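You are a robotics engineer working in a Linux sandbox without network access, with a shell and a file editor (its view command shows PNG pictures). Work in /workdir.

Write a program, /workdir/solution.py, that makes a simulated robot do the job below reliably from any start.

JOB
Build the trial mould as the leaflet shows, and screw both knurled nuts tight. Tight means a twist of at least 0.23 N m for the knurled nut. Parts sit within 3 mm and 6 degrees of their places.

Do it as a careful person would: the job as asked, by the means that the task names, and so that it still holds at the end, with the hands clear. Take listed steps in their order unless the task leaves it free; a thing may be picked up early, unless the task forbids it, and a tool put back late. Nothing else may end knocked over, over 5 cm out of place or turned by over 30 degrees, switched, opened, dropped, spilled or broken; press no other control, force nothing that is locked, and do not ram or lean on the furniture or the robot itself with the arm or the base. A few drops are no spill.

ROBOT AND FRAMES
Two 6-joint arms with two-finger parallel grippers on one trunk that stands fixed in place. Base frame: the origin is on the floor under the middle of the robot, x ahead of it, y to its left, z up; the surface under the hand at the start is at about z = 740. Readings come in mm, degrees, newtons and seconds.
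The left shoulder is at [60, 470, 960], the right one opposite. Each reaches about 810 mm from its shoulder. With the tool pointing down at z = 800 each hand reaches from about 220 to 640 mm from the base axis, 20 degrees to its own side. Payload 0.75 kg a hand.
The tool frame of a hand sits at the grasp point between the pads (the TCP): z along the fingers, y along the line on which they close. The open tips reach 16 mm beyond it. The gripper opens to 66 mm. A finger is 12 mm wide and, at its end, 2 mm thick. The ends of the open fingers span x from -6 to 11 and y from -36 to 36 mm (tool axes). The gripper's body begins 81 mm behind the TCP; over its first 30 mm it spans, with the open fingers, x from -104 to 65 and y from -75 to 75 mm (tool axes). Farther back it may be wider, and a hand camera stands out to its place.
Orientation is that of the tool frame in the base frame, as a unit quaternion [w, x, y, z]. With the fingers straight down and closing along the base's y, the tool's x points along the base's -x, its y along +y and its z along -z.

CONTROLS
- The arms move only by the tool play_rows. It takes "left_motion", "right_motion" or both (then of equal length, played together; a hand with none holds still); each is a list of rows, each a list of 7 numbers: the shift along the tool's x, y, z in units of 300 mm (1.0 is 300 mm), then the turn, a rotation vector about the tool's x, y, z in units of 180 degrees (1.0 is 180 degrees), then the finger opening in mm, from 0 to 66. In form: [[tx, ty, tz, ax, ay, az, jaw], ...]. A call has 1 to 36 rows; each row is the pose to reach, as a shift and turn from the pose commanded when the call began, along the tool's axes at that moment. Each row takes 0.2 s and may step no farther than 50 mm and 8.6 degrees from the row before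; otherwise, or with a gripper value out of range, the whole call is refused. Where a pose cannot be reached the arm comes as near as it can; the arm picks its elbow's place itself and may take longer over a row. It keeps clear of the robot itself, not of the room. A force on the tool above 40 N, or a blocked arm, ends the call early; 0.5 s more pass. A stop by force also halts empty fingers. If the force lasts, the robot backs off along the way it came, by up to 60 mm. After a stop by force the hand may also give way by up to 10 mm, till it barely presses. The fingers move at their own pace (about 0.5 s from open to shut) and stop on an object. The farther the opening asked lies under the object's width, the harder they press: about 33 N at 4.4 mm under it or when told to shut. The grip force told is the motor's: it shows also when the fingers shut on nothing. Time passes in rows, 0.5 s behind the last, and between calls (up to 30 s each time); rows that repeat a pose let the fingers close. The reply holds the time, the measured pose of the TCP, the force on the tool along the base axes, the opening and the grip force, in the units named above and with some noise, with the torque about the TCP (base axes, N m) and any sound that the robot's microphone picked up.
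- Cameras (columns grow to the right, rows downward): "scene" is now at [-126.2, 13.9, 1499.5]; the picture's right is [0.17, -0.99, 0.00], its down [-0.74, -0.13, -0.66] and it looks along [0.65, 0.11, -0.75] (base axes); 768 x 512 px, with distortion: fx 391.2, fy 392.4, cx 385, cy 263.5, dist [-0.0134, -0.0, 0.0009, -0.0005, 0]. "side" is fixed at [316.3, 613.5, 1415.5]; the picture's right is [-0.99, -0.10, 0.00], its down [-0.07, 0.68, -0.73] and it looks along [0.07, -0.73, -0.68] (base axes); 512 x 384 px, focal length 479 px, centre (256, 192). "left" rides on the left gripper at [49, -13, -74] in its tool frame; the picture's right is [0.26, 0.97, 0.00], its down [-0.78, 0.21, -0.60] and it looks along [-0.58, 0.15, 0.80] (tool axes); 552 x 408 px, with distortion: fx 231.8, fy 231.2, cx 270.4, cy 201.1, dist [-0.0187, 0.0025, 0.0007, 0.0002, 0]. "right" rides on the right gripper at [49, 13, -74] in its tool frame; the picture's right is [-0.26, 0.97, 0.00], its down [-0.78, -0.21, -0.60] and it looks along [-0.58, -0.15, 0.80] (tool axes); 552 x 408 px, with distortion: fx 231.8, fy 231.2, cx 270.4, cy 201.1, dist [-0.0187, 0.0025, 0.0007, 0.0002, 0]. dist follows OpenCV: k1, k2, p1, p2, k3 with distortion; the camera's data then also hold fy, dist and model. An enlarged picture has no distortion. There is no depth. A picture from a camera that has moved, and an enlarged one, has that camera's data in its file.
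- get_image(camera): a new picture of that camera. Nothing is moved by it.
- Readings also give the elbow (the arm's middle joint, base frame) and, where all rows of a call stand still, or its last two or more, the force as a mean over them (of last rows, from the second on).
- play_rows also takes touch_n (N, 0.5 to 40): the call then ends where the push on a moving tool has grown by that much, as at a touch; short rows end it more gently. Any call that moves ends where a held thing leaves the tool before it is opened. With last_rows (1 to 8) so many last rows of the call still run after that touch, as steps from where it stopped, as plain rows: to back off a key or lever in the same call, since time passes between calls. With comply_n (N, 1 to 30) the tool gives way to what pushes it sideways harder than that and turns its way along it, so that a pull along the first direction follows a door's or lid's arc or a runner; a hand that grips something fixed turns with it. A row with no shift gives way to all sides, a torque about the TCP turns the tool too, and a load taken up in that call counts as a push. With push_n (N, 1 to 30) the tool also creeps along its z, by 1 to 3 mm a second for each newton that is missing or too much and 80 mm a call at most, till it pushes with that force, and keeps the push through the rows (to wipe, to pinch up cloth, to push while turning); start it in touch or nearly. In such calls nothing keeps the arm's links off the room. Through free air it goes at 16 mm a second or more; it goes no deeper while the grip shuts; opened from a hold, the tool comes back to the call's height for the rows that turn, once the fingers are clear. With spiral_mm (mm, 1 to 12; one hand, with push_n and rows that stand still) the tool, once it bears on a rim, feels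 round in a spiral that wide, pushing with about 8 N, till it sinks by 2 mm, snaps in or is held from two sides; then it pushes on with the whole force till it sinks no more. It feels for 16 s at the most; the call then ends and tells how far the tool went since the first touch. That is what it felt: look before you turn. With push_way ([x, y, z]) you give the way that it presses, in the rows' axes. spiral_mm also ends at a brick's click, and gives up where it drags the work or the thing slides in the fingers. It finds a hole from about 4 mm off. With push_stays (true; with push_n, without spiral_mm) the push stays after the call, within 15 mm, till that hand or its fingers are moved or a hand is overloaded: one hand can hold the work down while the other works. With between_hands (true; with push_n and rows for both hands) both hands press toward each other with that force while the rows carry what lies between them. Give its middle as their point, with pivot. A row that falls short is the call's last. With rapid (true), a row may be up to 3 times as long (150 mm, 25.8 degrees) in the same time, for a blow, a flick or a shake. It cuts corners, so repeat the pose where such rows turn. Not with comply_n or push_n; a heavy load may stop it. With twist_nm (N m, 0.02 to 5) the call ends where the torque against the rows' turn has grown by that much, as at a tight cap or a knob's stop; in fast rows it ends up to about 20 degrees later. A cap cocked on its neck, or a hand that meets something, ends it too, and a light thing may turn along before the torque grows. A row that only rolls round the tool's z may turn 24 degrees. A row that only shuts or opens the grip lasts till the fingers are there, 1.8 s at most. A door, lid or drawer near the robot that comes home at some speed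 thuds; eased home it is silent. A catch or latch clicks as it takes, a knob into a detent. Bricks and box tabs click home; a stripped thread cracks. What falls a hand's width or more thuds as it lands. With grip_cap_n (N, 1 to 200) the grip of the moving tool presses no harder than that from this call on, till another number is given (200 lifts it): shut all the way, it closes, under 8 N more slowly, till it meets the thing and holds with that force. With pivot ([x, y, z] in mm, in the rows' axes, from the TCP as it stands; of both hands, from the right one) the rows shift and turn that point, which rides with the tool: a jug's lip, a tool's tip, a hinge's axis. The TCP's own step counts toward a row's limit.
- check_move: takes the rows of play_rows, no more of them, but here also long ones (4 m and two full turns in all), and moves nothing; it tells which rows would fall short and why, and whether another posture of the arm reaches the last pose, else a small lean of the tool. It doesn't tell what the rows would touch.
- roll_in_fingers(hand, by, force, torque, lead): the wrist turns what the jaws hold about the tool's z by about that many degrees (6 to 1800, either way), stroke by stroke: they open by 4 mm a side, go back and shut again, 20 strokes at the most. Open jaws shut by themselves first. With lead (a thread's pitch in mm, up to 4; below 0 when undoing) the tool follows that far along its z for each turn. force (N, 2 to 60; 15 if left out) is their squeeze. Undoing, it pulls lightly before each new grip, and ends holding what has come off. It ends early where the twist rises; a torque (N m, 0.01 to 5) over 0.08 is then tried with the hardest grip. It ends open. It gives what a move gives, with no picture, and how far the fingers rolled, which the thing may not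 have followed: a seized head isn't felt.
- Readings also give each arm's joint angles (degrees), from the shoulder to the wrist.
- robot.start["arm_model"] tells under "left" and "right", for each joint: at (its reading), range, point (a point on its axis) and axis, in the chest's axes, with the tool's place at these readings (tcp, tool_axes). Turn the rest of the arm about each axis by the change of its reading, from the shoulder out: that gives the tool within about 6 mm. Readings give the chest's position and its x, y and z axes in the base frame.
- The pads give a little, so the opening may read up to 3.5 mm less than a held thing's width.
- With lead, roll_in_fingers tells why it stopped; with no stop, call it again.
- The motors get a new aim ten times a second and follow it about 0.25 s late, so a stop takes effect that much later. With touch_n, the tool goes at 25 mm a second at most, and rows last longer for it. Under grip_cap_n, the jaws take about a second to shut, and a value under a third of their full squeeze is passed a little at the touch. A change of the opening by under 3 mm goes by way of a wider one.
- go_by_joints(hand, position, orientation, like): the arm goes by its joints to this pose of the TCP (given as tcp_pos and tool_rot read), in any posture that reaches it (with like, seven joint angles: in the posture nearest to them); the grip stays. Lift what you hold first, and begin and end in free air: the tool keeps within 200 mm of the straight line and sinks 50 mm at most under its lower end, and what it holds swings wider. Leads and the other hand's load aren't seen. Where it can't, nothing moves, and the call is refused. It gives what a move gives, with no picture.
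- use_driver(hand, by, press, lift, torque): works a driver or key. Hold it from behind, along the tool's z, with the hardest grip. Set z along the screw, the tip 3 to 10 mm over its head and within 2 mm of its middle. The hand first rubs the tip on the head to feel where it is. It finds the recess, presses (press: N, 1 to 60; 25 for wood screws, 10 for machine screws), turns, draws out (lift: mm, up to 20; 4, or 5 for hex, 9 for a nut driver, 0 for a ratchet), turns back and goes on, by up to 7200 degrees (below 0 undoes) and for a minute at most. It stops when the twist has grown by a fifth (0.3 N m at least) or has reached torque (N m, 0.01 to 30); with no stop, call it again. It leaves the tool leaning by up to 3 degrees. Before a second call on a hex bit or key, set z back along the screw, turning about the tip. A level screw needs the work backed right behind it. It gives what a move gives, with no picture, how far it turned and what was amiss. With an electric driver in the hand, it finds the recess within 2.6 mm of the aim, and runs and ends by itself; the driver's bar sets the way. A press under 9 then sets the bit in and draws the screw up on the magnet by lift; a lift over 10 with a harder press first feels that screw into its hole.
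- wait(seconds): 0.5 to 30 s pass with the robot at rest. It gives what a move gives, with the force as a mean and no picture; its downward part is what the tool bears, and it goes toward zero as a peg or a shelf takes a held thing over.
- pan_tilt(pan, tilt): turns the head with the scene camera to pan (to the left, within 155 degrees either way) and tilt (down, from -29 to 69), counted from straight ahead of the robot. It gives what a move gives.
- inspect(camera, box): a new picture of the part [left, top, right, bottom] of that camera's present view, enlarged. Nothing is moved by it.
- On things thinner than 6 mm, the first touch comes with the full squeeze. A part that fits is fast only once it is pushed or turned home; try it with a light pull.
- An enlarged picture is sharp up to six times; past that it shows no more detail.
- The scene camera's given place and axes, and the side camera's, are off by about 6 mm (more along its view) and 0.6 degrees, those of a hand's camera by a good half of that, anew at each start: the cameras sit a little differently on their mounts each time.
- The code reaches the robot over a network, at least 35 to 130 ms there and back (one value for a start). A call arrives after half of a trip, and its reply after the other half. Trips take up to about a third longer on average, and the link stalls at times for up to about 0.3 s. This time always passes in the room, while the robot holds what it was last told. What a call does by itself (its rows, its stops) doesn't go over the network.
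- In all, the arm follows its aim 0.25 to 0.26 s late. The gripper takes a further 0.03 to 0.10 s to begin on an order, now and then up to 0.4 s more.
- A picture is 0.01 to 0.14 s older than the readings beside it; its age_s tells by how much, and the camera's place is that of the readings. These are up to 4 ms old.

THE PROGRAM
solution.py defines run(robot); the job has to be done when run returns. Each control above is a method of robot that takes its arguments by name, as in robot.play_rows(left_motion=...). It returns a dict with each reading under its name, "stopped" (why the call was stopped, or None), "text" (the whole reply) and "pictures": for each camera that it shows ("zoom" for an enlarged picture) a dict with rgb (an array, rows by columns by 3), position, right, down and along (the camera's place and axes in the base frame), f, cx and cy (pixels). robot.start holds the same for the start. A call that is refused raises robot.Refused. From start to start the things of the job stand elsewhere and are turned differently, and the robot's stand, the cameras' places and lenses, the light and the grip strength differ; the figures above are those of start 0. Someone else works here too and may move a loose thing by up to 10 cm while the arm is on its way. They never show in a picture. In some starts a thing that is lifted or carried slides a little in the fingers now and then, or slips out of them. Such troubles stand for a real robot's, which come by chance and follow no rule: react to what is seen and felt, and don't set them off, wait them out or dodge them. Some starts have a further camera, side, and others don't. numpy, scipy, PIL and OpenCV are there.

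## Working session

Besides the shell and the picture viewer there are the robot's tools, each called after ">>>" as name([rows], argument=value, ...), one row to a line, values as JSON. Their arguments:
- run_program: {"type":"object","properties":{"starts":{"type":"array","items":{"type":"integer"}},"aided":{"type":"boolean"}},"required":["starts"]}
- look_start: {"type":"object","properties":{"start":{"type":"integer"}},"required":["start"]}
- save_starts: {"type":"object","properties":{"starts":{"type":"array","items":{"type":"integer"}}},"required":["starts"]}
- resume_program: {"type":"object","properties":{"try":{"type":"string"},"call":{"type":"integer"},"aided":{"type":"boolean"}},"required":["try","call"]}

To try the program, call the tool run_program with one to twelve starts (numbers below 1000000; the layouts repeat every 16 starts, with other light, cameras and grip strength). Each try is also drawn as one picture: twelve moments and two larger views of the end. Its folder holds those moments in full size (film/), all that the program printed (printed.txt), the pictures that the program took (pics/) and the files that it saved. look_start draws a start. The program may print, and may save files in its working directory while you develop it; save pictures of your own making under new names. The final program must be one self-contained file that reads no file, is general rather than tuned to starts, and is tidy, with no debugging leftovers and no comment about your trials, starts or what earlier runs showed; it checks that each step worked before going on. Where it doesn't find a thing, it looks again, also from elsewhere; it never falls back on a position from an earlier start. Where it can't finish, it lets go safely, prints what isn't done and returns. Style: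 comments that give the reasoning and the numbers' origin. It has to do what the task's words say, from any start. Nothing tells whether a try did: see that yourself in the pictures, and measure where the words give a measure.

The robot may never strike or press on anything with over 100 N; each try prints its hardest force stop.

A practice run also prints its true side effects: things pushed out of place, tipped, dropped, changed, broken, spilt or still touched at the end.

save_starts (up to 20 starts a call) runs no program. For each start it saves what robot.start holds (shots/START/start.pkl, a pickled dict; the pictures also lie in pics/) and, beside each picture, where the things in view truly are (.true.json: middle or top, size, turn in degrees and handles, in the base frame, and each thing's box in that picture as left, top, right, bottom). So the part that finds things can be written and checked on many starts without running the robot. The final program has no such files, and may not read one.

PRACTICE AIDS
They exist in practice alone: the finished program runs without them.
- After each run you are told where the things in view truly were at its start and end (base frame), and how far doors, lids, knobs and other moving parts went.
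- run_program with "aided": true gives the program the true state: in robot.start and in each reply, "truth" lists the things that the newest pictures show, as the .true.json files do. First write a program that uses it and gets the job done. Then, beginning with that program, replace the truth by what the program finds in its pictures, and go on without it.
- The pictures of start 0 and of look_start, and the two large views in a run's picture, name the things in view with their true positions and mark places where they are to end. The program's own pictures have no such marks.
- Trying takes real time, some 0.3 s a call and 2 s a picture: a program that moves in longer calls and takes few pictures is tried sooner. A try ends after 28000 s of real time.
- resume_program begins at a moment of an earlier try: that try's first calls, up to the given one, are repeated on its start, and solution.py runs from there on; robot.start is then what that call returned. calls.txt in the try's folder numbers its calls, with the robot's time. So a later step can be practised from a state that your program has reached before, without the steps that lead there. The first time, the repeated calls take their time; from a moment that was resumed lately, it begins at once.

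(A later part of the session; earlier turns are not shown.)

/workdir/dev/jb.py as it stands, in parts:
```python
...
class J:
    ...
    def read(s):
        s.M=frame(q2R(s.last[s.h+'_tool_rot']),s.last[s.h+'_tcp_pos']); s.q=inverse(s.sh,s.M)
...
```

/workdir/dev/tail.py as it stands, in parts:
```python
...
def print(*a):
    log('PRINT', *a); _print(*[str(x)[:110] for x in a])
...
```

>>> run_program(starts=[218,219,220,221,222,223])

```text
start 218: the program ran to its end; ended at 1340 s after 719 calls; force stops 0; side effects: none; picture: runs/054_start218/film.png
truly, at the start (base frame, mm): mould base plate middle [500.0, -11.0, 796.0], turned -89.0 degrees; ejector plate middle [322.0, 188.0, 770.0], turned 4.0 degrees; core plate middle [413.0, 165.0, 749.0], turned -93.0 degrees; cavity plate middle [551.0, 167.0, 750.0], turned -92.0 degrees; riser block middle [330.0, 106.0, 756.0], turned 155.0 degrees; return spring middle [415.0, -116.0, 750.0], turned 60.0 degrees; copper insert middle [537.0, -161.0, 750.0], turned 138.0 degrees; guide bush middle [274.0, -107.0, 753.0], turned -140.0 degrees; riser block middle [302.0, 38.0, 756.0], turned 76.0 degrees; return spring middle [321.0, -7.0, 750.0], turned -34.0 degrees; copper insert middle [330.0, -160.0, 750.0], turned -11.0 degrees; guide bush middle [651.0, -279.0, 753.0], turned -62.0 degrees; sprue bush middle [407.0, 42.0, 755.0], turned -26.0 degrees; locating ring middle [299.0, -235.0, 745.0], turned 147.0 degrees; knurled nut middle [470.0, -318.0, 748.0], turned 53.0 degrees; knurled nut middle [373.0, -293.0, 748.0], turned 97.0 degrees
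truly, at the end (base frame, mm): mould base plate middle [472.0, -180.0, 796.0], turned -93.0 degrees; ejector plate middle [471.0, -180.0, 786.0], turned -93.0 degrees; core plate middle [472.0, -181.0, 797.0], turned -93.0 degrees; cavity plate middle [472.0, -180.0, 816.0], turned -93.0 degrees; riser block middle [469.0, -230.0, 772.0], turned 87.0 degrees; return spring middle [456.0, -180.0, 778.0], turned 137.0 degrees; copper insert middle [470.0, -201.0, 806.0], turned -93.0 degrees; guide bush middle [474.0, -131.0, 823.0], turned 38.0 degrees; riser block middle [474.0, -130.0, 772.0], turned 87.0 degrees; return spring middle [487.0, -181.0, 778.0], turned -17.0 degrees; copper insert middle [473.0, -160.0, 806.0], turned 87.0 degrees; guide bush middle [469.0, -230.0, 823.0], turned -96.0 degrees; sprue bush middle [472.0, -181.0, 825.0], turned 8.0 degrees; locating ring middle [471.0, -181.0, 831.0], turned -148.0 degrees; knurled nut middle [469.0, -230.0, 844.0], turned 69.0 degrees; knurled nut middle [474.0, -130.0, 844.0], turned 156.0 degrees
Looking again: not where it was: cavity.
The mould is built, its nuts tight.

start 219: the program ran to its end; ended at 1451 s after 806 calls; force stops 0; side effects: none; picture: runs/054_start219/film.png
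truly, at the start (base frame, mm): mould base plate middle [590.0, -75.0, 796.0], turned -90.0 degrees; ejector plate middle [382.0, 148.0, 770.0], turned 123.0 degrees; core plate middle [506.0, 110.0, 749.0], turned -63.0 degrees; cavity plate middle [640.0, 101.0, 750.0], turned -95.0 degrees; riser block middle [394.0, 55.0, 756.0], turned 71.0 degrees; return spring middle [461.0, -151.0, 750.0], turned -98.0 degrees; copper insert middle [391.0, -285.0, 750.0], turned 157.0 degrees; guide bush middle [590.0, -226.0, 753.0], turned -47.0 degrees; riser block middle [445.0, -35.0, 756.0], turned 18.0 degrees; return spring middle [486.0, -289.0, 750.0], turned 103.0 degrees; copper insert middle [368.0, -177.0, 750.0], turned -52.0 degrees; guide bush middle [656.0, -343.0, 753.0], turned 154.0 degrees; sprue bush middle [619.0, -278.0, 755.0], turned -125.0 degrees; locating ring middle [485.0, -214.0, 745.0], turned 106.0 degrees; knurled nut middle [664.0, -108.0, 748.0], turned 27.0 degrees; knurled nut middle [497.0, 1.0, 748.0], turned -92.0 degrees
truly, at the end (base frame, mm): mould base plate middle [502.0, -239.0, 796.0], turned -118.0 degrees; ejector plate middle [502.0, -239.0, 786.0], turned -118.0 degrees; core plate middle [503.0, -239.0, 797.0], turned -118.0 degrees; cavity plate middle [502.0, -239.0, 816.0], turned -118.0 degrees; riser block middle [479.0, -283.0, 772.0], turned 62.0 degrees; return spring middle [516.0, -247.0, 778.0], turned -56.0 degrees; copper insert middle [512.0, -220.0, 806.0], turned -118.0 degrees; guide bush middle [526.0, -195.0, 823.0], turned 17.0 degrees; riser block middle [526.0, -195.0, 772.0], turned -118.0 degrees; return spring middle [488.0, -231.0, 778.0], turned 143.0 degrees; copper insert middle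 [493.0, -258.0, 806.0], turned -118.0 degrees; guide bush middle [479.0, -283.0, 823.0], turned -152.0 degrees; sprue bush middle [502.0, -240.0, 825.0], turned -61.0 degrees; locating ring middle [502.0, -240.0, 831.0], turned 55.0 degrees; knurled nut middle [479.0, -283.0, 844.0], turned 42.0 degrees; knurled nut middle [526.0, -195.0, 844.0], turned -106.0 degrees
The mould is built, its nuts tight.

start 220: the program ran to its end; ended at 1416 s after 809 calls; force stops 0; side effects: none; picture: runs/054_start220/film.png
truly, at the start (base frame, mm): mould base plate middle [518.0, -19.0, 796.0], turned -82.0 degrees; ejector plate middle [317.0, 193.0, 770.0], turned 95.0 degrees; core plate middle [414.0, 158.0, 749.0], turned -86.0 degrees; cavity plate middle [539.0, 172.0, 750.0], turned -98.0 degrees; riser block middle [395.0, 32.0, 756.0], turned 10.0 degrees; return spring middle [335.0, -186.0, 750.0], turned -10.0 degrees; copper insert middle [483.0, -199.0, 750.0], turned 23.0 degrees; guide bush middle [322.0, -74.0, 753.0], turned -118.0 degrees; riser block middle [312.0, 112.0, 756.0], turned 93.0 degrees; return spring middle [341.0, -21.0, 750.0], turned -95.0 degrees; copper insert middle [441.0, -141.0, 750.0], turned -95.0 degrees; guide bush middle [389.0, -266.0, 753.0], turned -77.0 degrees; sprue bush middle [320.0, 27.0, 755.0], turned 132.0 degrees; locating ring middle [321.0, -242.0, 745.0], turned 108.0 degrees; knurled nut middle [551.0, -175.0, 748.0], turned 69.0 degrees; knurled nut middle [457.0, -260.0, 748.0], turned -100.0 degrees
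truly, at the end (base frame, mm): mould base plate middle [421.0, -186.0, 796.0], turned -118.0 degrees; ejector plate middle [421.0, -186.0, 786.0], turned 62.0 degrees; core plate middle [422.0, -186.0, 797.0], turned 62.0 degrees; cavity plate middle [421.0, -186.0, 816.0], turned -118.0 degrees; riser block middle [444.0, -142.0, 772.0], turned -118.0 degrees; return spring middle [407.0, -179.0, 778.0], turned 42.0 degrees; copper insert middle [412.0, -204.0, 806.0], turned 62.0 degrees; guide bush middle [398.0, -230.0, 823.0], turned -115.0 degrees; riser block middle [397.0, -230.0, 772.0], turned 62.0 degrees; return spring middle [435.0, -193.0, 778.0], turned -73.0 degrees; copper insert middle [432.0, -167.0, 806.0], turned -118.0 degrees; guide bush middle [445.0, -142.0, 823.0], turned -36.0 degrees; sprue bush middle [422.0, -186.0, 825.0], turned 133.0 degrees; locating ring middle [422.0, -187.0, 831.0], turned 89.0 degrees; knurled nut middle [398.0, -230.0, 844.0], turned 47.0 degrees; knurled nut middle [445.0, -142.0, 844.0], turned -151.0 degrees
The mould is built, its nuts tight.

start 221: the program ran to its end; ended at 1294 s after 698 calls; force stops 0; side effects: none; picture: runs/054_start221/film.png
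truly, at the start (base frame, mm): mould base plate middle [558.0, -85.0, 796.0], turned -83.0 degrees; ejector plate middle [444.0, -2.0, 770.0], turned 101.0 degrees; core plate middle [460.0, 123.0, 749.0], turned -88.0 degrees; cavity plate middle [578.0, 102.0, 750.0], turned -79.0 degrees; riser block middle [351.0, 35.0, 756.0], turned -168.0 degrees; return spring middle [550.0, -231.0, 750.0], turned 4.0 degrees; copper insert middle [337.0, -136.0, 750.0], turned 83.0 degrees; guide bush middle [334.0, -365.0, 753.0], turned -146.0 degrees; riser block middle [355.0, -47.0, 756.0], turned 44.0 degrees; return spring middle [380.0, -166.0, 750.0], turned 86.0 degrees; copper insert middle [550.0, -298.0, 750.0], turned 16.0 degrees; guide bush middle [591.0, -213.0, 753.0], turned -82.0 degrees; sprue bush middle [326.0, -205.0, 755.0], turned 27.0 degrees; locating ring middle [450.0, -304.0, 745.0], turned 145.0 degrees; knurled nut middle [496.0, -235.0, 748.0], turned -78.0 degrees; knurled nut middle [459.0, -163.0, 748.0], turned -58.0 degrees
truly, at the end (base frame, mm): mould base plate middle [483.0, -226.0, 796.0], turned -110.0 degrees; ejector plate middle [483.0, -226.0, 786.0], turned -110.0 degrees; core plate middle [484.0, -226.0, 797.0], turned -110.0 degrees; cavity plate middle [484.0, -226.0, 816.0], turned 70.0 degrees; riser block middle [466.0, -273.0, 772.0], turned -110.0 degrees; return spring middle [469.0, -220.0, 778.0], turned 42.0 degrees; copper insert middle [492.0, -206.0, 806.0], turned 70.0 degrees; guide bush middle [501.0, -179.0, 823.0], turned -98.0 degrees; riser block middle [501.0, -179.0, 772.0], turned 70.0 degrees; return spring middle [499.0, -231.0, 778.0], turned 145.0 degrees; copper insert middle [477.0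, -245.0, 806.0], turned 70.0 degrees; guide bush middle [466.0, -273.0, 823.0], turned -82.0 degrees; sprue bush middle [484.0, -227.0, 825.0], turned 47.0 degrees; locating ring middle [484.0, -227.0, 831.0], turned 154.0 degrees; knurled nut middle [466.0, -273.0, 844.0], turned -85.0 degrees; knurled nut middle [501.0, -179.0, 844.0], turned 5.0 degrees
The mould is built, its nuts tight.

start 222: the program ran to its end; ended at 1374 s after 755 calls; force stops 0; side effects: none; picture: runs/054_start222/film.png
truly, at the start (base frame, mm): mould base plate middle [533.0, -90.0, 796.0], turned -86.0 degrees; ejector plate middle [375.0, 142.0, 770.0], turned -152.0 degrees; core plate middle [493.0, 90.0, 749.0], turned -91.0 degrees; cavity plate middle [586.0, 106.0, 750.0], turned -76.0 degrees; riser block middle [390.0, 66.0, 756.0], turned 74.0 degrees; return spring middle [306.0, -302.0, 750.0], turned 24.0 degrees; copper insert middle [333.0, -6.0, 750.0], turned -83.0 degrees; guide bush middle [598.0, -265.0, 753.0], turned -141.0 degrees; riser block middle [353.0, -92.0, 756.0], turned -161.0 degrees; return spring middle [465.0, -327.0, 750.0], turned 169.0 degrees; copper insert middle [377.0, -281.0, 750.0], turned 180.0 degrees; guide bush middle [364.0, -212.0, 753.0], turned 18.0 degrees; sprue bush middle [430.0, -251.0, 755.0], turned 114.0 degrees; locating ring middle [434.0, -37.0, 745.0], turned -149.0 degrees; knurled nut middle [380.0, -157.0, 748.0], turned 156.0 degrees; knurled nut middle [614.0, -135.0, 748.0], turned -23.0 degrees
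truly, at the end (base frame, mm): mould base plate middle [499.0, -231.0, 796.0], turned -106.0 degrees; ejector plate middle [499.0, -232.0, 786.0], turned 74.0 degrees; core plate middle [499.0, -231.0, 797.0], turned -106.0 degrees; cavity plate middle [498.0, -231.0, 816.0], turned -106.0 degrees; riser block middle [486.0, -279.0, 772.0], turned -106.0 degrees; return spring middle [484.0, -227.0, 778.0], turned 68.0 degrees; copper insert middle [493.0, -251.0, 806.0], turned -106.0 degrees; guide bush middle [485.0, -279.0, 823.0], turned 152.0 degrees; riser block middle [513.0, -183.0, 772.0], turned -106.0 degrees; return spring middle [514.0, -236.0, 778.0], turned -108.0 degrees; copper insert middle [505.0, -211.0, 806.0], turned -106.0 degrees; guide bush middle [512.0, -184.0, 823.0], turned -80.0 degrees; sprue bush middle [499.0, -232.0, 825.0], turned -164.0 degrees; locating ring middle [499.0, -232.0, 831.0], turned -142.0 degrees; knurled nut middle [485.0, -280.0, 844.0], turned 145.0 degrees; knurled nut middle [513.0, -183.0, 844.0], turned 43.0 degrees
Looking again: the right arm stopped in row 3 (right hand): the held thing left the tool; the commanded pose is now the measured one.
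Looking again: the right arm stopped in row 7 (right hand): the held thing left the tool; the commanded pose is now the measured one.
The mould is built, its nuts tight.

start 223: the program ran to its end; ended at 1475 s after 751 calls; force stops 0; side effects: none; picture: runs/054_start223/film.png
truly, at the start (base frame, mm): mould base plate middle [561.0, 146.0, 796.0], turned -89.0 degrees; ejector plate middle [374.0, 222.0, 770.0], turned 5.0 degrees; core plate middle [452.0, 356.0, 749.0], turned 3.0 degrees; cavity plate middle [580.0, 315.0, 750.0], turned -88.0 degrees; riser block middle [460.0, 209.0, 756.0], turned 169.0 degrees; return spring middle [328.0, -150.0, 750.0], turned -75.0 degrees; copper insert middle [355.0, 318.0, 750.0], turned -85.0 degrees; guide bush middle [627.0, -138.0, 753.0], turned 52.0 degrees; riser block middle [377.0, 146.0, 756.0], turned -1.0 degrees; return spring middle [500.0, -25.0, 750.0], turned 46.0 degrees; copper insert middle [561.0, -160.0, 750.0], turned -111.0 degrees; guide bush middle [370.0, -24.0, 753.0], turned -4.0 degrees; sprue bush middle [320.0, -24.0, 755.0], turned 109.0 degrees; locating ring middle [445.0, -53.0, 745.0], turned -6.0 degrees; knurled nut middle [556.0, -36.0, 748.0], turned 119.0 degrees; knurled nut middle [544.0, -108.0, 748.0], turned 92.0 degrees
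truly, at the end (base frame, mm): mould base plate middle [531.0, 303.0, 796.0], turned -83.0 degrees; ejector plate middle [530.0, 303.0, 786.0], turned -83.0 degrees; core plate middle [531.0, 303.0, 797.0], turned -83.0 degrees; cavity plate middle [530.0, 303.0, 816.0], turned 97.0 degrees; riser block middle [536.0, 254.0, 772.0], turned 96.0 degrees; return spring middle [546.0, 305.0, 778.0], turned -69.0 degrees; copper insert middle [528.0, 323.0, 806.0], turned -83.0 degrees; guide bush middle [536.0, 254.0, 823.0], turned -88.0 degrees; riser block middle [524.0, 353.0, 772.0], turned -84.0 degrees; return spring middle [515.0, 301.0, 778.0], turned 93.0 degrees; copper insert middle [533.0, 282.0, 806.0], turned -83.0 degrees; guide bush middle [525.0, 353.0, 823.0], turned -157.0 degrees; sprue bush middle [530.0, 303.0, 825.0], turned 85.0 degrees; locating ring middle [529.0, 303.0, 831.0], turned -79.0 degrees; knurled nut middle [525.0, 353.0, 844.0], turned 57.0 degrees; knurled nut middle [536.0, 254.0, 844.0], turned 41.0 degrees
Looking again: the left arm stopped in row 10 (left hand): the held thing left the tool; the commanded pose is now the measured one.
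The mould is built, its nuts tight.
```

View /workdir/runs/054_start222/film.png

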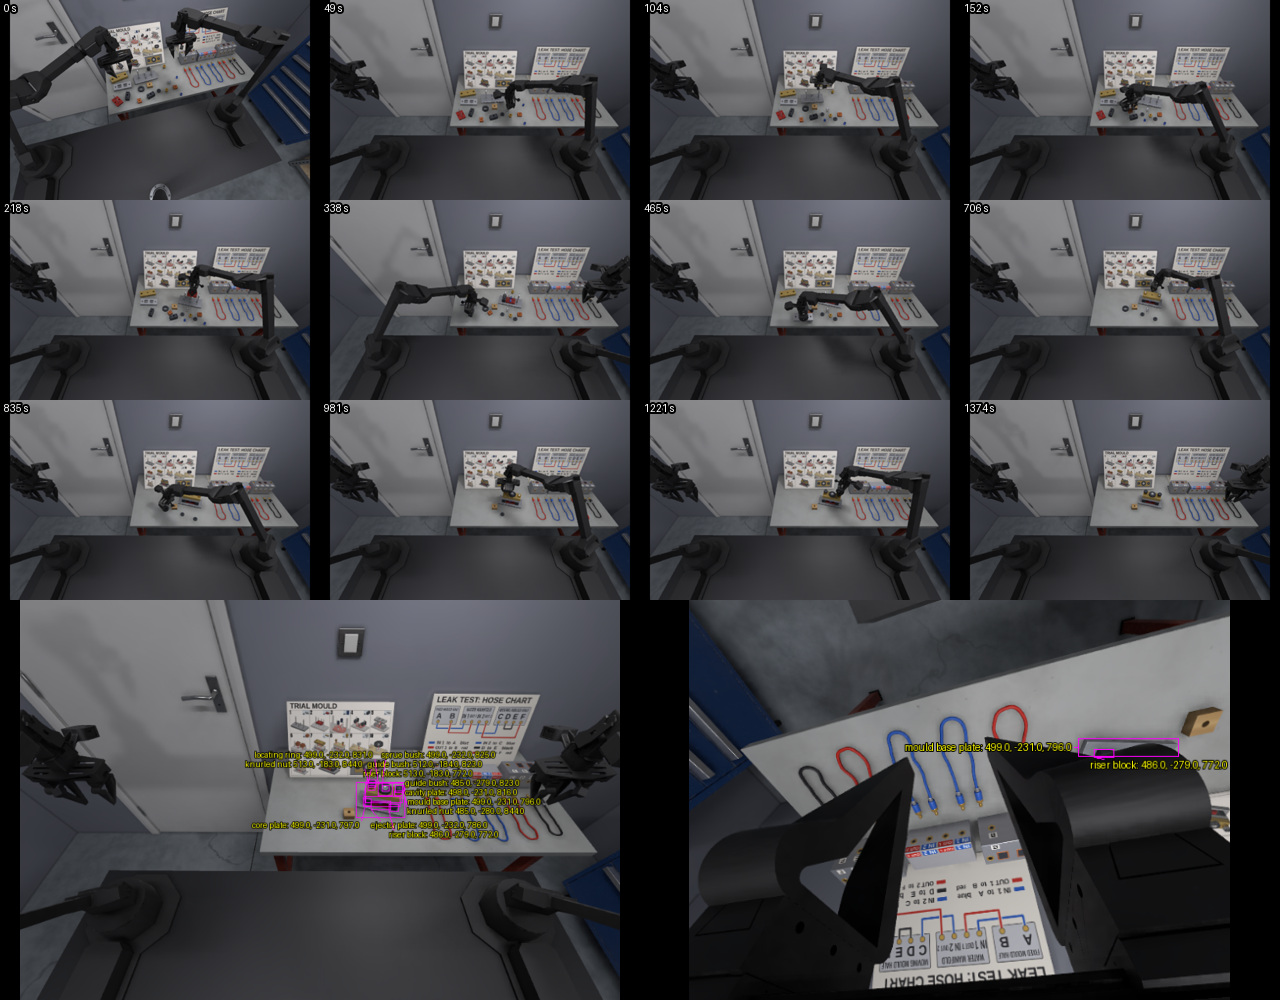

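>>> run_program(starts=[224,225,226,227,228,229])

```text
start 224: the program ran to its end; ended at 1469 s after 799 calls; force stops 0; side effects: none; picture: runs/055_start224/film.png
truly, at the start (base frame, mm): mould base plate middle [492.0, -22.0, 796.0], turned -83.0 degrees; ejector plate middle [336.0, -61.0, 770.0], turned -94.0 degrees; core plate middle [432.0, 164.0, 749.0], turned -100.0 degrees; cavity plate middle [526.0, 197.0, 750.0], turned 91.0 degrees; riser block middle [296.0, 122.0, 756.0], turned -120.0 degrees; return spring middle [455.0, -141.0, 750.0], turned -136.0 degrees; copper insert middle [291.0, -178.0, 750.0], turned -56.0 degrees; guide bush middle [511.0, -315.0, 753.0], turned -64.0 degrees; riser block middle [285.0, 49.0, 756.0], turned 113.0 degrees; return spring middle [388.0, 7.0, 750.0], turned -142.0 degrees; copper insert middle [368.0, -142.0, 750.0], turned -51.0 degrees; guide bush middle [445.0, -219.0, 753.0], turned 61.0 degrees; sprue bush middle [513.0, -168.0, 755.0], turned -57.0 degrees; locating ring middle [348.0, -275.0, 745.0], turned -61.0 degrees; knurled nut middle [269.0, -41.0, 748.0], turned 1.0 degrees; knurled nut middle [498.0, -255.0, 748.0], turned 140.0 degrees
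truly, at the end (base frame, mm): mould base plate middle [451.0, -152.0, 796.0], turned -107.0 degrees; ejector plate middle [450.0, -153.0, 786.0], turned 73.0 degrees; core plate middle [451.0, -152.0, 797.0], turned -107.0 degrees; cavity plate middle [450.0, -152.0, 816.0], turned 73.0 degrees; riser block middle [436.0, -200.0, 772.0], turned -107.0 degrees; return spring middle [435.0, -148.0, 778.0], turned -97.0 degrees; copper insert middle [457.0, -132.0, 806.0], turned 73.0 degrees; guide bush middle [436.0, -200.0, 823.0], turned 6.0 degrees; riser block middle [465.0, -104.0, 772.0], turned 73.0 degrees; return spring middle [466.0, -157.0, 778.0], turned 47.0 degrees; copper insert middle [445.0, -172.0, 806.0], turned -107.0 degrees; guide bush middle [465.0, -105.0, 823.0], turned 147.0 degrees; sprue bush middle [450.0, -152.0, 825.0], turned -82.0 degrees; locating ring middle [450.0, -153.0, 831.0], turned 0.0 degrees; knurled nut middle [465.0, -104.0, 844.0], turned 0.0 degrees; knurled nut middle [436.0, -200.0, 844.0], turned 165.0 degrees
Looking again: not where it was: spring.
The mould is built, its nuts tight.

start 225: the program ran to its end; ended at 1328 s after 689 calls; force stops 0; side effects: none; picture: runs/055_start225/film.png
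truly, at the start (base frame, mm): mould base plate middle [510.0, 38.0, 796.0], turned -72.0 degrees; ejector plate middle [324.0, 302.0, 770.0], turned 130.0 degrees; core plate middle [427.0, 258.0, 749.0], turned -98.0 degrees; cavity plate middle [533.0, 228.0, 750.0], turned -77.0 degrees; riser block middle [335.0, 182.0, 756.0], turned -68.0 degrees; return spring middle [292.0, -154.0, 750.0], turned -139.0 degrees; copper insert middle [395.0, -85.0, 750.0], turned -109.0 degrees; guide bush middle [599.0, -210.0, 753.0], turned 84.0 degrees; riser block middle [332.0, -217.0, 756.0], turned 30.0 degrees; return spring middle [388.0, 94.0, 750.0], turned 145.0 degrees; copper insert middle [484.0, -192.0, 750.0], turned -46.0 degrees; guide bush middle [281.0, 73.0, 753.0], turned 140.0 degrees; sprue bush middle [345.0, 63.0, 755.0], turned -110.0 degrees; locating ring middle [294.0, -57.0, 745.0], turned 23.0 degrees; knurled nut middle [463.0, -91.0, 748.0], turned -7.0 degrees; knurled nut middle [336.0, 9.0, 748.0], turned 16.0 degrees
truly, at the end (base frame, mm): mould base plate middle [455.0, 156.0, 796.0], turned -70.0 degrees; ejector plate middle [455.0, 156.0, 786.0], turned 110.0 degrees; core plate middle [454.0, 155.0, 797.0], turned -70.0 degrees; cavity plate middle [454.0, 156.0, 816.0], turned -70.0 degrees; riser block middle [438.0, 203.0, 772.0], turned -70.0 degrees; return spring middle [469.0, 161.0, 778.0], turned -69.0 degrees; copper insert middle [447.0, 175.0, 806.0], turned 110.0 degrees; guide bush middle [472.0, 109.0, 823.0], turned 56.0 degrees; riser block middle [472.0, 108.0, 772.0], turned -72.0 degrees; return spring middle [439.0, 150.0, 778.0], turned 75.0 degrees; copper insert middle [461.0, 135.0, 806.0],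 turned -70.0 degrees; guide bush middle [437.0, 203.0, 823.0], turned 67.0 degrees; sprue bush middle [454.0, 155.0, 825.0], turned -132.0 degrees; locating ring middle [453.0, 155.0, 831.0], turned -8.0 degrees; knurled nut middle [472.0, 109.0, 844.0], turned 16.0 degrees; knurled nut middle [437.0, 203.0, 844.0], turned -17.0 degrees
Looking again: not where it was: core.
The mould is built, its nuts tight.

start 226: the program ran to its end; ended at 1485 s after 774 calls; force stops 0; side effects: none; picture: runs/055_start226/film.png
truly, at the start (base frame, mm): mould base plate middle [540.0, -25.0, 796.0], turned -90.0 degrees; ejector plate middle [332.0, 215.0, 770.0], turned 178.0 degrees; core plate middle [487.0, 160.0, 749.0], turned -97.0 degrees; cavity plate middle [592.0, 154.0, 750.0], turned -82.0 degrees; riser block middle [571.0, -184.0, 756.0], turned -122.0 degrees; return spring middle [332.0, 79.0, 750.0], turned 50.0 degrees; copper insert middle [358.0, -287.0, 750.0], turned 72.0 degrees; guide bush middle [617.0, -96.0, 753.0], turned -93.0 degrees; riser block middle [401.0, 46.0, 756.0], turned 154.0 degrees; return spring middle [429.0, -230.0, 750.0], turned -132.0 degrees; copper insert middle [622.0, -280.0, 750.0], turned 40.0 degrees; guide bush middle [375.0, -73.0, 753.0], turned 26.0 degrees; sprue bush middle [459.0, 64.0, 755.0], turned -3.0 degrees; locating ring middle [400.0, -136.0, 745.0], turned 17.0 degrees; knurled nut middle [562.0, -264.0, 748.0], turned -149.0 degrees; knurled nut middle [339.0, -228.0, 748.0], turned -51.0 degrees
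truly, at the end (base frame, mm): mould base plate middle [505.0, -229.0, 796.0], turned -94.0 degrees; ejector plate middle [506.0, -229.0, 786.0], turned -95.0 degrees; core plate middle [506.0, -229.0, 797.0], turned -95.0 degrees; cavity plate middle [506.0, -229.0, 816.0], turned -94.0 degrees; riser block middle [509.0, -180.0, 772.0], turned -95.0 degrees; return spring middle [522.0, -230.0, 778.0], turned 106.0 degrees; copper insert middle [507.0, -208.0, 806.0], turned 86.0 degrees; guide bush middle [502.0, -279.0, 823.0], turned -50.0 degrees; riser block middle [502.0, -279.0, 772.0], turned -95.0 degrees; return spring middle [490.0, -228.0, 778.0], turned -67.0 degrees; copper insert middle [504.0, -250.0, 806.0], turned 86.0 degrees; guide bush middle [509.0, -179.0, 823.0], turned 152.0 degrees; sprue bush middle [506.0, -230.0, 825.0], turned -18.0 degrees; locating ring middle [507.0, -230.0, 831.0], turned 53.0 degrees; knurled nut middle [501.0, -279.0, 844.0], turned -174.0 degrees; knurled nut middle [509.0, -180.0, 844.0], turned -32.0 degrees
Looking again: not where it was: sprue.
The mould is built, its nuts tight.

start 227: the program ran to its end; ended at 1405 s after 762 calls; force stops 0; side effects: none; picture: runs/055_start227/film.png
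truly, at the start (base frame, mm): mould base plate middle [528.0, -23.0, 796.0], turned -92.0 degrees; ejector plate middle [360.0, 188.0, 770.0], turned 62.0 degrees; core plate middle [485.0, 167.0, 749.0], turned 97.0 degrees; cavity plate middle [591.0, 155.0, 750.0], turned -91.0 degrees; riser block middle [383.0, 92.0, 756.0], turned -36.0 degrees; return spring middle [574.0, -205.0, 750.0], turned -173.0 degrees; copper insert middle [328.0, 21.0, 750.0], turned 152.0 degrees; guide bush middle [383.0, -274.0, 753.0], turned 15.0 degrees; riser block middle [328.0, -105.0, 756.0], turned 0.0 degrees; return spring middle [512.0, -180.0, 750.0], turned -173.0 degrees; copper insert middle [472.0, -229.0, 750.0], turned -139.0 degrees; guide bush middle [381.0, 32.0, 753.0], turned -91.0 degrees; sprue bush middle [612.0, -90.0, 755.0], turned 122.0 degrees; locating ring middle [357.0, -195.0, 745.0], turned 113.0 degrees; knurled nut middle [436.0, -298.0, 748.0], turned 134.0 degrees; knurled nut middle [568.0, -153.0, 748.0], turned -99.0 degrees
truly, at the end (base frame, mm): mould base plate middle [473.0, -197.0, 796.0], turned -105.0 degrees; ejector plate middle [473.0, -197.0, 786.0], turned 75.0 degrees; core plate middle [473.0, -197.0, 797.0], turned 76.0 degrees; cavity plate middle [472.0, -197.0, 816.0], turned -105.0 degrees; riser block middle [460.0, -246.0, 772.0], turned -104.0 degrees; return spring middle [489.0, -201.0, 778.0], turned -91.0 degrees; copper insert middle [468.0, -217.0, 806.0], turned -104.0 degrees; guide bush middle [485.0, -149.0, 823.0], turned 60.0 degrees; riser block middle [486.0, -149.0, 772.0], turned 75.0 degrees; return spring middle [458.0, -194.0, 778.0], turned -127.0 degrees; copper insert middle [478.0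, -177.0, 806.0], turned -104.0 degrees; guide bush middle [460.0, -246.0, 823.0], turned -91.0 degrees; sprue bush middle [473.0, -197.0, 825.0], turned -162.0 degrees; locating ring middle [473.0, -198.0, 831.0], turned 144.0 degrees; knurled nut middle [486.0, -149.0, 844.0], turned -131.0 degrees; knurled nut middle [460.0, -246.0, 844.0], turned -82.0 degrees
The mould is built, its nuts tight.

start 228: the program ran to its end; ended at 1341 s after 718 calls; force stops 0; side effects: none; picture: runs/055_start228/film.png
truly, at the start (base frame, mm): mould base plate middle [490.0, 25.0, 796.0], turned -90.0 degrees; ejector plate middle [288.0, 217.0, 770.0], turned 49.0 degrees; core plate middle [426.0, 198.0, 749.0], turned -71.0 degrees; cavity plate middle [530.0, 195.0, 750.0], turned -95.0 degrees; riser block middle [326.0, -215.0, 756.0], turned 79.0 degrees; return spring middle [305.0, -155.0, 750.0], turned 24.0 degrees; copper insert middle [321.0, -45.0, 750.0], turned 51.0 degrees; guide bush middle [383.0, 64.0, 753.0], turned 99.0 degrees; riser block middle [328.0, 116.0, 756.0], turned -101.0 degrees; return spring middle [379.0, -71.0, 750.0], turned -45.0 degrees; copper insert middle [278.0, 54.0, 750.0], turned 14.0 degrees; guide bush middle [308.0, -269.0, 753.0], turned 122.0 degrees; sprue bush middle [566.0, 17.0, 755.0], turned -16.0 degrees; locating ring middle [476.0, -230.0, 745.0], turned 76.0 degrees; knurled nut middle [537.0, -145.0, 748.0], turned -47.0 degrees; knurled nut middle [481.0, -104.0, 748.0], turned -11.0 degrees
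truly, at the end (base frame, mm): mould base plate middle [406.0, -169.0, 796.0], turned -105.0 degrees; ejector plate middle [407.0, -169.0, 786.0], turned -105.0 degrees; core plate middle [407.0, -170.0, 797.0], turned -105.0 degrees; cavity plate middle [407.0, -169.0, 816.0], turned -106.0 degrees; riser block middle [420.0, -122.0, 772.0], turned 75.0 degrees; return spring middle [392.0, -165.0, 778.0], turned 45.0 degrees; copper insert middle [412.0, -149.0, 806.0], turned 75.0 degrees; guide bush middle [393.0, -217.0, 823.0], turned 133.0 degrees; riser block middle [394.0, -218.0, 772.0], turned 75.0 degrees; return spring middle [422.0, -173.0, 778.0], turned 71.0 degrees; copper insert middle [401.0, -190.0, 806.0], turned 75.0 degrees; guide bush middle [420.0, -121.0, 823.0], turned 158.0 degrees; sprue bush middle [406.0, -169.0, 825.0], turned -2.0 degrees; locating ring middle [406.0, -170.0, 831.0], turned 96.0 degrees; knurled nut middle [393.0, -217.0, 844.0], turned -37.0 degrees; knurled nut middle [420.0, -121.0, 844.0], turned -3.0 degrees
Looking again: not where it was: riser.
The mould is built, its nuts tight.

start 229: the program ran to its end; ended at 1392 s after 754 calls; force stops 0; side effects: none; picture: runs/055_start229/film.png
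truly, at the start (base frame, mm): mould base plate middle [614.0, -75.0, 796.0], turned -94.0 degrees; ejector plate middle [400.0, 122.0, 770.0], turned -63.0 degrees; core plate middle [515.0, 108.0, 749.0], turned -114.0 degrees; cavity plate middle [643.0, 121.0, 750.0], turned -82.0 degrees; riser block middle [417.0, -58.0, 756.0], turned -94.0 degrees; return spring middle [485.0, -154.0, 750.0], turned -1.0 degrees; copper insert middle [528.0, -47.0, 750.0], turned -129.0 degrees; guide bush middle [519.0, -215.0, 753.0], turned 81.0 degrees; riser block middle [611.0, -221.0, 756.0], turned -63.0 degrees; return spring middle [470.0, -192.0, 750.0], turned -96.0 degrees; copper insert middle [635.0, -348.0, 750.0], turned -78.0 degrees; guide bush middle [378.0, -292.0, 753.0], turned -82.0 degrees; sprue bush middle [528.0, -276.0, 755.0], turned 149.0 degrees; locating ring middle [452.0, -304.0, 745.0], turned -114.0 degrees; knurled nut middle [544.0, -365.0, 748.0], turned 170.0 degrees; knurled nut middle [408.0, -180.0, 748.0], turned 104.0 degrees
truly, at the end (base frame, mm): mould base plate middle [510.0, -259.0, 796.0], turned -114.0 degrees; ejector plate middle [510.0, -259.0, 786.0], turned -114.0 degrees; core plate middle [510.0, -259.0, 797.0], turned -114.0 degrees; cavity plate middle [510.0, -259.0, 816.0], turned -114.0 degrees; riser block middle [530.0, -214.0, 772.0], turned -115.0 degrees; return spring middle [524.0, -266.0, 778.0], turned 64.0 degrees; copper insert middle [501.0, -277.0, 806.0], turned -114.0 degrees; guide bush middle [489.0, -304.0, 823.0], turned 171.0 degrees; riser block middle [490.0, -304.0, 772.0], turned -114.0 degrees; return spring middle [495.0, -253.0, 778.0], turned -10.0 degrees; copper insert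 middle [519.0, -239.0, 806.0], turned -115.0 degrees; guide bush middle [530.0, -213.0, 823.0], turned -40.0 degrees; sprue bush middle [510.0, -259.0, 825.0], turned -122.0 degrees; locating ring middle [509.0, -259.0, 831.0], turned -83.0 degrees; knurled nut middle [489.0, -304.0, 844.0], turned 116.0 degrees; knurled nut middle [530.0, -213.0, 844.0], turned 104.0 degrees
Looking again: not where it was: ejector.
The mould is built, its nuts tight.
```

```bash
cd /workdir; cmp solution.py dev/cand3.py && echo same; ls runs/055_start229 runs/055_start229/film; for d in runs/054_start* runs/055_start*; do echo $d; cat $d/printed.txt | cut -c1-150; done; sed -n 1,140p solution.py
```

```text
same
runs/055_start229:
calls.txt
film
film.png
pics
printed.txt
solution.py

runs/055_start229/film:
00_0s.png
01_56s.png
02_93s.png
03_154s.png
04_224s.png
05_345s.png
06_480s.png
07_694s.png
08_813s.png
09_1010s.png
10_1183s.png
11_1392s.png
runs/054_start218
Looking again: not where it was: cavity.
The mould is built, its nuts tight.
runs/054_start219
The mould is built, its nuts tight.
runs/054_start220
The mould is built, its nuts tight.
runs/054_start221
The mould is built, its nuts tight.
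runs/054_start222
Looking again: the right arm stopped in row 3 (right hand): the held thing left the tool; the commanded pose is now the measured one.
Looking again: the right arm stopped in row 7 (right hand): the held thing left the tool; the commanded pose is now the measured one.
The mould is built, its nuts tight.
runs/054_start223
Looking again: the left arm stopped in row 10 (left hand): the held thing left the tool; the commanded pose is now the measured one.
The mould is built, its nuts tight.
runs/055_start224
Looking again: not where it was: spring.
The mould is built, its nuts tight.
runs/055_start225
Looking again: not where it was: core.
The mould is built, its nuts tight.
runs/055_start226
Looking again: not where it was: sprue.
The mould is built, its nuts tight.
runs/055_start227
The mould is built, its nuts tight.
runs/055_start228
Looking again: not where it was: riser.
The mould is built, its nuts tight.
runs/055_start229
Looking again: not where it was: ejector.
The mould is built, its nuts tight.
"""Builds the trial mould of the leaflet and screws its two nuts tight.

The head's camera finds the parts by colour and outline. The fits have about half
a millimetre of play, while the soft arms are truly some millimetres and degrees
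from where they are read; so before every grip and every fit the hand's own camera
matches the parts' shapes to its picture, and the move is made from what it saw.
Whenever a step isn't seen or felt to have worked, the bench is surveyed anew and
the job goes on from what is there.

Lengths are in mm, and poses are 4 x 4 matrices in the robot's base frame.
"""

import collections
import functools
import itertools

import cv2
import numpy as np
from scipy.linalg import block_diag
from scipy.spatial import ConvexHull
from scipy.spatial.transform import Rotation


# --------------------------------------------------------------------------
# Frames
# --------------------------------------------------------------------------

def rot(vec):
    """Rotation matrix of a rotation vector (radians)."""
    return cv2.Rodrigues(np.asarray(vec, float).reshape(3))[0]


def rotvec(R):
    return Rotation.from_matrix(R).as_rotvec()


def turn(axis, degrees):
    """Rotation about the x (0), y (1) or z (2) axis."""
    return rot(np.eye(3)[axis] * np.radians(degrees))


def frame(R=None, p=(0, 0, 0)):
    T = np.eye(4)
    if R is not None:
        T[:3, :3] = R
    T[:3, 3] = p
    return T


def upright(x, y, z, yaw=0.0):
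    return frame(turn(2, yaw), (x, y, z))


def inv(T):
    return frame(T[:3, :3].T, -T[:3, :3].T @ T[:3, 3])


def apply(T, P):
    return np.asarray(P, float) @ T[:3, :3].T + T[:3, 3]


def shifted(T, d):
    return frame(T[:3, :3], T[:3, 3] + d)


def raised(T, mm):
    return shifted(T, (0, 0, mm))


def nudged(T, step, about):
    """T after a small shift step[:3] and a turn step[3:] about a point."""
    R = rot(step[3:])
    return frame(R @ T[:3, :3], R @ (T[:3, 3] - about) + about + step[:3])


def gap(A, B):
    """The shift (mm) and turn (radians) that lead from pose A to pose B."""
    return np.r_[B[:3, 3] - A[:3, 3], rotvec(B[:3, :3] @ A[:3, :3].T)]


def yaw_of(T):
    return np.degrees(np.arctan2(T[1, 0], T[0, 0]))


def lean_of(T):
    return np.degrees(np.arccos(np.clip(T[2, 2], -1, 1)))


def wrap(angle, period=360.0):
    return (angle + period / 2) % period - period / 2


def unit(v):
    v = np.asarray(v, float)
    return v / (np.linalg.norm(v, axis=-1, keepdims=True) + 1e-12)


def norm(v):
    return np.linalg.norm(v, axis=-1)


# --------------------------------------------------------------------------
# Shapes: solids that hide things, and the edges that a camera sees of them
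# --------------------------------------------------------------------------

def rectangle(x0, x1, y0, y1, z):
    return np.array([(x0, y0, z), (x1, y0, z), (x1, y1, z), (x0, y1, z)], float)


def box(x0, x1, y0, y1, z0, z1):
    return np.vstack([rectangle(x0, x1, y0, y1, z0), rectangle(x0, x1, y0, y1, z1)])


def circle(x, y, r, z, n):
    a = np.arange(n) * 2 * np.pi / n
    return np.c_[x + r * np.cos(a), y + r * np.sin(a), np.full(n, z)]


class Shape:
    """Blocks (two rectangles, joined) and turned pieces (x, y, [(r, z), ...]
    from the bottom up), with further edges: circles (x, y, r, z) and
    rectangles. The top sunk mm of a block hide nothing.
    """

    SPACING = 0.5                       # mm between the samples of an edge

    def __init__(self, blocks=(), turned=(), circles=(), rectangles=(), sunk=0.0):
        lines, circles, cylinders = [], list(circles), []
        self.barrels, self.planes, self.solids = [], [], list(blocks)
        for corners in [b[i:i + 4] for b in blocks for i in (0, 4)] + list(rectangles):
            lines += zip(corners, np.roll(corners, 1, 0))
        for corners in blocks:
            lines += zip(corners[:4], corners[4:])
            lowered = corners - np.repeat([[0, 0, 0], [0, 0, sunk]], 4, 0)
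            self.planes.append(np.unique(ConvexHull(lowered).equations.round(6), axis=0))
        for x, y, profile in turned:
            circles += [(x, y, r, z) for r, z in profile]
            for (r0, z0), (r1, z1) in zip(profile, profile[1:]):
                if z1 > z0:
                    cylinders.append((x, y, min(r0, r1), z0, z1))
```

```bash
cd /workdir; python - <<'E'
import tokenize,io
src=open('solution.py').read()
for t in tokenize.generate_tokens(io.StringIO(src).readline):
    if t.type==tokenize.COMMENT and t.start[0]>140: print(t.start[0], t.string)
E
```

```text
199 # --------------------------------------------------------------------------
200 # The parts. Sizes in mm, measured in enlarged pictures; each shape's origin is
201 # the middle of its underside.
202 # --------------------------------------------------------------------------
206 # the pillars stand this far from the middle, along x
208 # the springs' pins, along y
209 # the ejector's pins and the inserts' pockets, along x
245 # of the loose parts
247 # N m: half more than the 0.23 asked, and 0.03 more
251 # How a part that has slipped may come to rest, besides upright: turned about its
252 # x (0) or y (1) axis by so many degrees. The odd angles are for a part that lies
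253 # on both its rims.
273 # The leaflet's steps. A part's seat is given on the part that locates it; entry
274 # is the height over the seat at which it first meets pins or the rim of a hole.
288 # Colours as logarithms of their ratio to the table's, which takes out light and
289 # colour cast: brightness, red over green, green over blue; then their spreads.
298 # For each kind: its name, how many there are, its colour, and the turn after
299 # which it looks the same again (0 for round things).
317 # --------------------------------------------------------------------------
318 # Pictures, and fitting shapes to their edges
319 # --------------------------------------------------------------------------
321 # the cameras count from a pixel's corner, OpenCV from its middle
363 # Far outside the picture the lens polynomial would fold back into it.
383 # directions of edges that are told apart
384 # grey levels per pixel that count as half an edge
395 # remap takes no more than 32767 rows or columns.
441 # Sharpening leaves faint echoes beside a strong edge.
500 # A pixel's blur, and 0.3 mm for the chamfers that the shapes leave out.
530 # in units of the spread
559 # Each round keeps the best few, and looks closer around them.
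596 # Neighbouring samples err alike, so each counts as a coarse one.
603 # Each edge found pulls by its chance of being the true one.
615 # --------------------------------------------------------------------------
616 # Finding the parts in the head's picture of the bench
617 # --------------------------------------------------------------------------
619 # free to turn every way, a shape fits anything that much too well
629 # how often it has been in another part's way
630 # to lift it while it is askew
631 # found anew, so perhaps not the way up it seems to be
632 # it leans or lies on another thing
679 # Blended, so that the seam makes no edge.
723 # A long part's long edges fit wherever it is along them.
737 # Its length asks for finer steps, but it can't lean far.
750 # A plate may hide what it leans on.
763 # A hand's camera sees less of the table, so it has to make do with any of it.
769 # The table's colour is the commonest one there; the median, taken anew
770 # over the nearer half of the samples, closes in on it.
779 # Bare table has that tint, shadows included, and no edge runs across it.
861 # In doubt, it is taken to be upright.
882 # --------------------------------------------------------------------------
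883 # The arms' geometry, worked out from robot.start["arm_model"]. Joint angles
884 # are in degrees and counted as on the right arm: swing, shoulder, elbow,
885 # forearm roll, wrist, tool roll.
886 # --------------------------------------------------------------------------
891 # the tool upright, closing along y
930 # The gripper in its tool frame, measured in the cameras' pictures; a finger's y
931 # counts from its pad. The pads' middle lies 2.5 mm off the TCP along x.
939 # the fingers' rail
940 # the camera
941 # the housing opposite
964 # The palm is taken as 4 mm larger, so that it keeps off the table too.
993 # degrees per joint
995 # degrees of posture
1000 # samples
1007 # The joints' offsets turn the tool by degrees, but shift it by no more
1008 # than some 6 mm in the middle of the bench.
1031 # The moves that follow a look count on exactly what it saw.
1052 # --------------------------------------------------------------------------
1053 # Moving an arm
1054 # --------------------------------------------------------------------------
1068 # Degrees per joint, measured at a reach of 500 mm.
1071 # 0.3 mm: no move at all
1072 # N m per degree
1073 # Swing and roll come from one side to a fine pose, so that friction acts alike.
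1075 # near the table, the shoulder's end stops it at about 594
1084 # the part, and its pose in the tool's frame
1085 # where on the table it can be put back
1086 # of its camera's last look
1090 # Out of the way of the other arm, and of the head's view of the bench.
1118 # For a tool that is read 6 degrees off, the wrist is read 21 mm off too.
1120 # The shoulder ends at 70 degrees, the wrist's bend at 126 and the roll at 175.
1158 # A row may step 50 mm and 8.6 degrees.
1213 # In free air a second try misses by 9 mm at most.
1277 # --------------------------------------------------------------------------
1278 # A map of the bench, a cell to the millimetre
1279 # --------------------------------------------------------------------------
1282 # mm thick
1356 # the base and what has been fitted to it
1357 # loose parts that plans have to go round, for now
1358 # the tool's poses at grips that didn't work out
1359 # the room that the mould will take in the end
1361 # where parts may be set down, once it is charted
1363 # by kind, other things of its colour
1421 # The edges of a part's shadow, and its reflection, reach 10 pixels out.
1423 # What is broad and has table in front of it stands up, like the leaflet;
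1424 # what is broad and hasn't lies beyond the table's edge.
1427 # The pillars hide strips of the leaflet, and cut off the table between them.
1432 # Specks and the edges of shadows are thinner than the hoses, which lie flat.
1434 # Parts stand on the table, so it surely lies between them.
1438 # The leaflet, behind the middle of the parts, leans back by 30 degrees;
1439 # the boxes beside it are 90 mm high and have another leaflet behind them.
1446 # Its top is nearer to the camera, but it is no wider than its foot.
1449 # A hose's ends are twice as thick as the rest of it.
1453 # The hoses' brass ends, for one, look much like a guide bush that lies.
1457 # The robot keeps its hands this far from its own stand.
1461 # --------------------------------------------------------------------------
1462 # Planning grips, places on the table, and the base's way into reach
1463 # --------------------------------------------------------------------------
1465 # How a part may be held: the lines along which the fingers may close, its width
1466 # there, and the fingertips' height over its underside. The first of each kind keeps
1467 # the fingers clear of the mould when the part is home. ENDS is for one that lies.
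1468 # A rough grip may come out narrower by its slack, and may be set so many mm aside.
1485 # mm that the fingers open wider than the part
1486 # beyond these the palm meets the table
1487 # from the shoulder, with the tool upright over the pillars
1489 # A way to do something, with the loose parts that have to go first. Costs are
1490 # counted so that setting a small part aside is 2.
1548 # What has failed within 6 mm and 6 degrees of here may well fail again.
1563 # Tilted pads reach 6 mm below their middle, which is to lie on the part.
1567 # The tool leans with a part that is askew, by as much as the play allows.
1574 # A quarter turn that is left to make outweighs an awkward move.
1588 # Held roughly, by its ends, or too steeply while upside down, it stays as it lies.
1640 # With the camera underneath, the palm meets the table only at 53 degrees.
1660 # The most promising places may all lie in one awkward corner.
1706 # Pushed rather than pulled, a plate would swing round unforeseeably.
1709 # Where the plate stands now there is room, however close its neighbours are.
1749 # --------------------------------------------------------------------------
1750 # Looking
1751 # --------------------------------------------------------------------------
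1756 # true parts have merits of 0.45 to 0.9, other things up to 0.55
1757 # and askew, other things have up to 0.5
1758 # bare table agrees with a part's edges by some 0.1
1759 # and the hands' cameras show over half of their edges
1760 # askew, a shape can be turned till it borrows that many
1761 # the evidence that an empty seat's many edges give at most
1766 # the head's camera, once it looks at the bench
1767 # parts that a hand's camera didn't find at their places
1825 # The parts' sizes and heights show how the camera really stands.
1854 # A half-built mould looks like no part, so it is sought as a whole.
1857 # One that is mostly hidden is left to the hands' cameras.
1861 # With one too many of its kind in plain sight, it was a mistake.
1879 # Sunk into its seat, it would only borrow the edges of a pocket.
1898 # it is the same either way up
1918 # A slide is the exception, so it has to show better by 0.06.
1925 # Tipped by 19 degrees, a nut would claim its outline for both its rims.
1959 # Fitted parts have a little play on their pins.
1974 # --------------------------------------------------------------------------
1975 # Handling the parts
1976 # --------------------------------------------------------------------------
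1983 # the steps whose nuts have been felt to be tight
1996 # An empty hand goes over all loose parts, as they may have been moved.
2004 # The arm cuts corners, so each rise has a ramp that ends three steps early.
2018 # Before its first look a hand may be 15 mm and 6 degrees off.
2033 # Beside something tall it keeps high at first; tilted, it may then look past the part.
2086 # It may have slid in the fingers on the way.
2103 # It may have turned in the fingers, so it is to be found anew.
2112 # The shut fingers go 7 mm into a hole before they wedge.
2115 # A pillar creeps along the pads, so it is best pulled square to them,
2116 # and held 8 mm farther from the tips than other things.
2151 # Pressed down, the base would only drag the more.
2153 # The drag of some 13 N holds the soft arm back, and is learnt as sag.
2187 # Its pins would hold it closer, so it has slid off their tips.
2197 # Perhaps it has only slid in the fingers, and is home.
2201 # A sunflower's pattern covers a disc evenly at any count.
2218 # The tips keep 4 mm over the ring; the nut draws them down bit by bit.
2224 # At first it sits far up the fingers, which stand 2 mm wider there.
2231 # Opened under load, as easing the wrist first might turn the nut back.
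2233 # A weak grip slips on the knurl at 0.28 N m; three grips get the most out of it.
2256 # Leaning more than this to make up for a slide, the hand would meet the mould.
2261 # A round part is held with the fingers across the mould, like the others.
2268 # A plate hides the mould from the camera, so that is looked at from the side.
2284 # Where the hand can't follow it all the way, the part is let go at least
2285 # 8 mm down its pins, and slides home by itself.
2316 # A round part's height shows less well, but it can only stall 14 mm short or more.
2325 # --------------------------------------------------------------------------
2326 # The job
2327 # --------------------------------------------------------------------------
2337 # the arm, and how near to it the far pillar is to come
2338 # whether a part is on its way to the mould
2339 # the wooden block's pose and grain at the start
2345 # A part that is askew may hide what it lies on.
2352 # Too far to be gripped: pulled till a tilt of 24 degrees will do.
2434 # What is askew may lie on the mould, or hide a part that is needed sooner.
2447 # It may have taken its thread, so it mustn't be lifted.
2543 # A faint likeness is better than none, and is checked before any grip.
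2558 # The grain agrees by 0.99 the right way round and by under 0.5 otherwise;
2559 # where it is hidden, the least turn is taken.
2568 # No one grip suits both places, so it needs a fresh one on the way.
2612 # whatever it was, the hands still have to let go safely
```

```bash
cd /workdir; sed -n 2205,2250p solution.py; grep -n "twist_nm\|torque" runs/055_start229/calls.txt | tail -12 | cut -c1-260; tail -3 runs/055_start229/calls.txt | cut -c1-260; ls runs/055_start229/pics | tail -6
```

```text
                if left() > max(rim - 2.5, 1.8):
                    arm.stir(5, 4)
            elif left() <= 1.8:
                return

    def screw(self, arm, step):
        """Turns the nut that rests on its thread down and tight, stroke by stroke.

        It has 7.6 mm to go at 1.25 mm a turn, which makes eight strokes. A light
        grip walks off the knurl, so each stroke has the full squeeze.
        """
        width, idle, twists = GRIPS["nut"][0].width, [], []
        for stroke in range(14):
            # The tips keep 4 mm over the ring; the nut draws them down bit by bit.
            T = frame(turn(2, yaw_of(arm.tool) + 180) @ DOWN,
                      self.bench.seat(step)[:3, 3] + (0, 0, TIP + 4))
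            if stroke == 0 or norm(gap(arm.tool, T)[:3]) > 2:
                arm.settle(T, 1.0)
            arm.roll(-150 - arm.q[5])
            # At first it sits far up the fingers, which stand 2 mm wider there.
            arm.shut_on("knurled nut", width, 2)
            if arm.roll(290, twist_nm=0.15):
                idle.append(arm.twist)
                arm.relax()
            else:
                twists.append(self.tighten(arm, np.median(idle or [0.15])))
            # Opened under load, as easing the wrist first might turn the nut back.
            arm.set_jaw(width + PLAY)
            # A weak grip slips on the knurl at 0.28 N m; three grips get the most out of it.
            if max(twists, default=0) > (TIGHT if len(twists) < 3 else JUST_TIGHT):
                self.tight.append(step)
                return
        raise Trouble("a knurled nut turns without getting tight")

    def tighten(self, arm, idle):
        """Turns on in small steps till the nut is TIGHT, and returns the highest
        twist, less the idle one that is the joint's friction. It rises by only
        0.008 N m a degree and a reading scatters by 0.04, so four are averaged."""
        twists, most = [0, 0, 0], 0
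        while arm.q[5] < 165 and len(twists) < 50 and most <= TIGHT:
            arm.roll(1.5)
            twists.append(arm.twist - idle)
            most = max(most, np.mean(twists[-4:]))
        return most

    def fit(self, arm, step):
752 1391.7 s play_rows
753 1391.8 s inspect
754 1392.0 s inspect
810_right.json
810_right.png
814_zoom.json
814_zoom.png
815_zoom.json
815_zoom.png
```

```bash
cd /workdir; python - <<'E'
import glob,cv2,numpy as np,os
tiles=[]
for d in sorted(glob.glob('runs/054_start*')+glob.glob('runs/055_start*')):
    fs=sorted(f for f in glob.glob(d+'/pics/*.png') if ('left' in f or 'right' in f))
    fs.sort(key=lambda f:int(os.path.basename(f).split('_')[0]))
    im=cv2.imread(fs[-1]); im=cv2.resize(im,(414,306))
    cv2.putText(im,d[-3:],(5,20),0,0.7,(0,255,255),2); tiles.append(im)
cv2.imwrite('/tmp/ends.png',np.vstack([np.hstack(tiles[i:i+4]) for i in (0,4,8)]))
E
```

```text
(no output)
```

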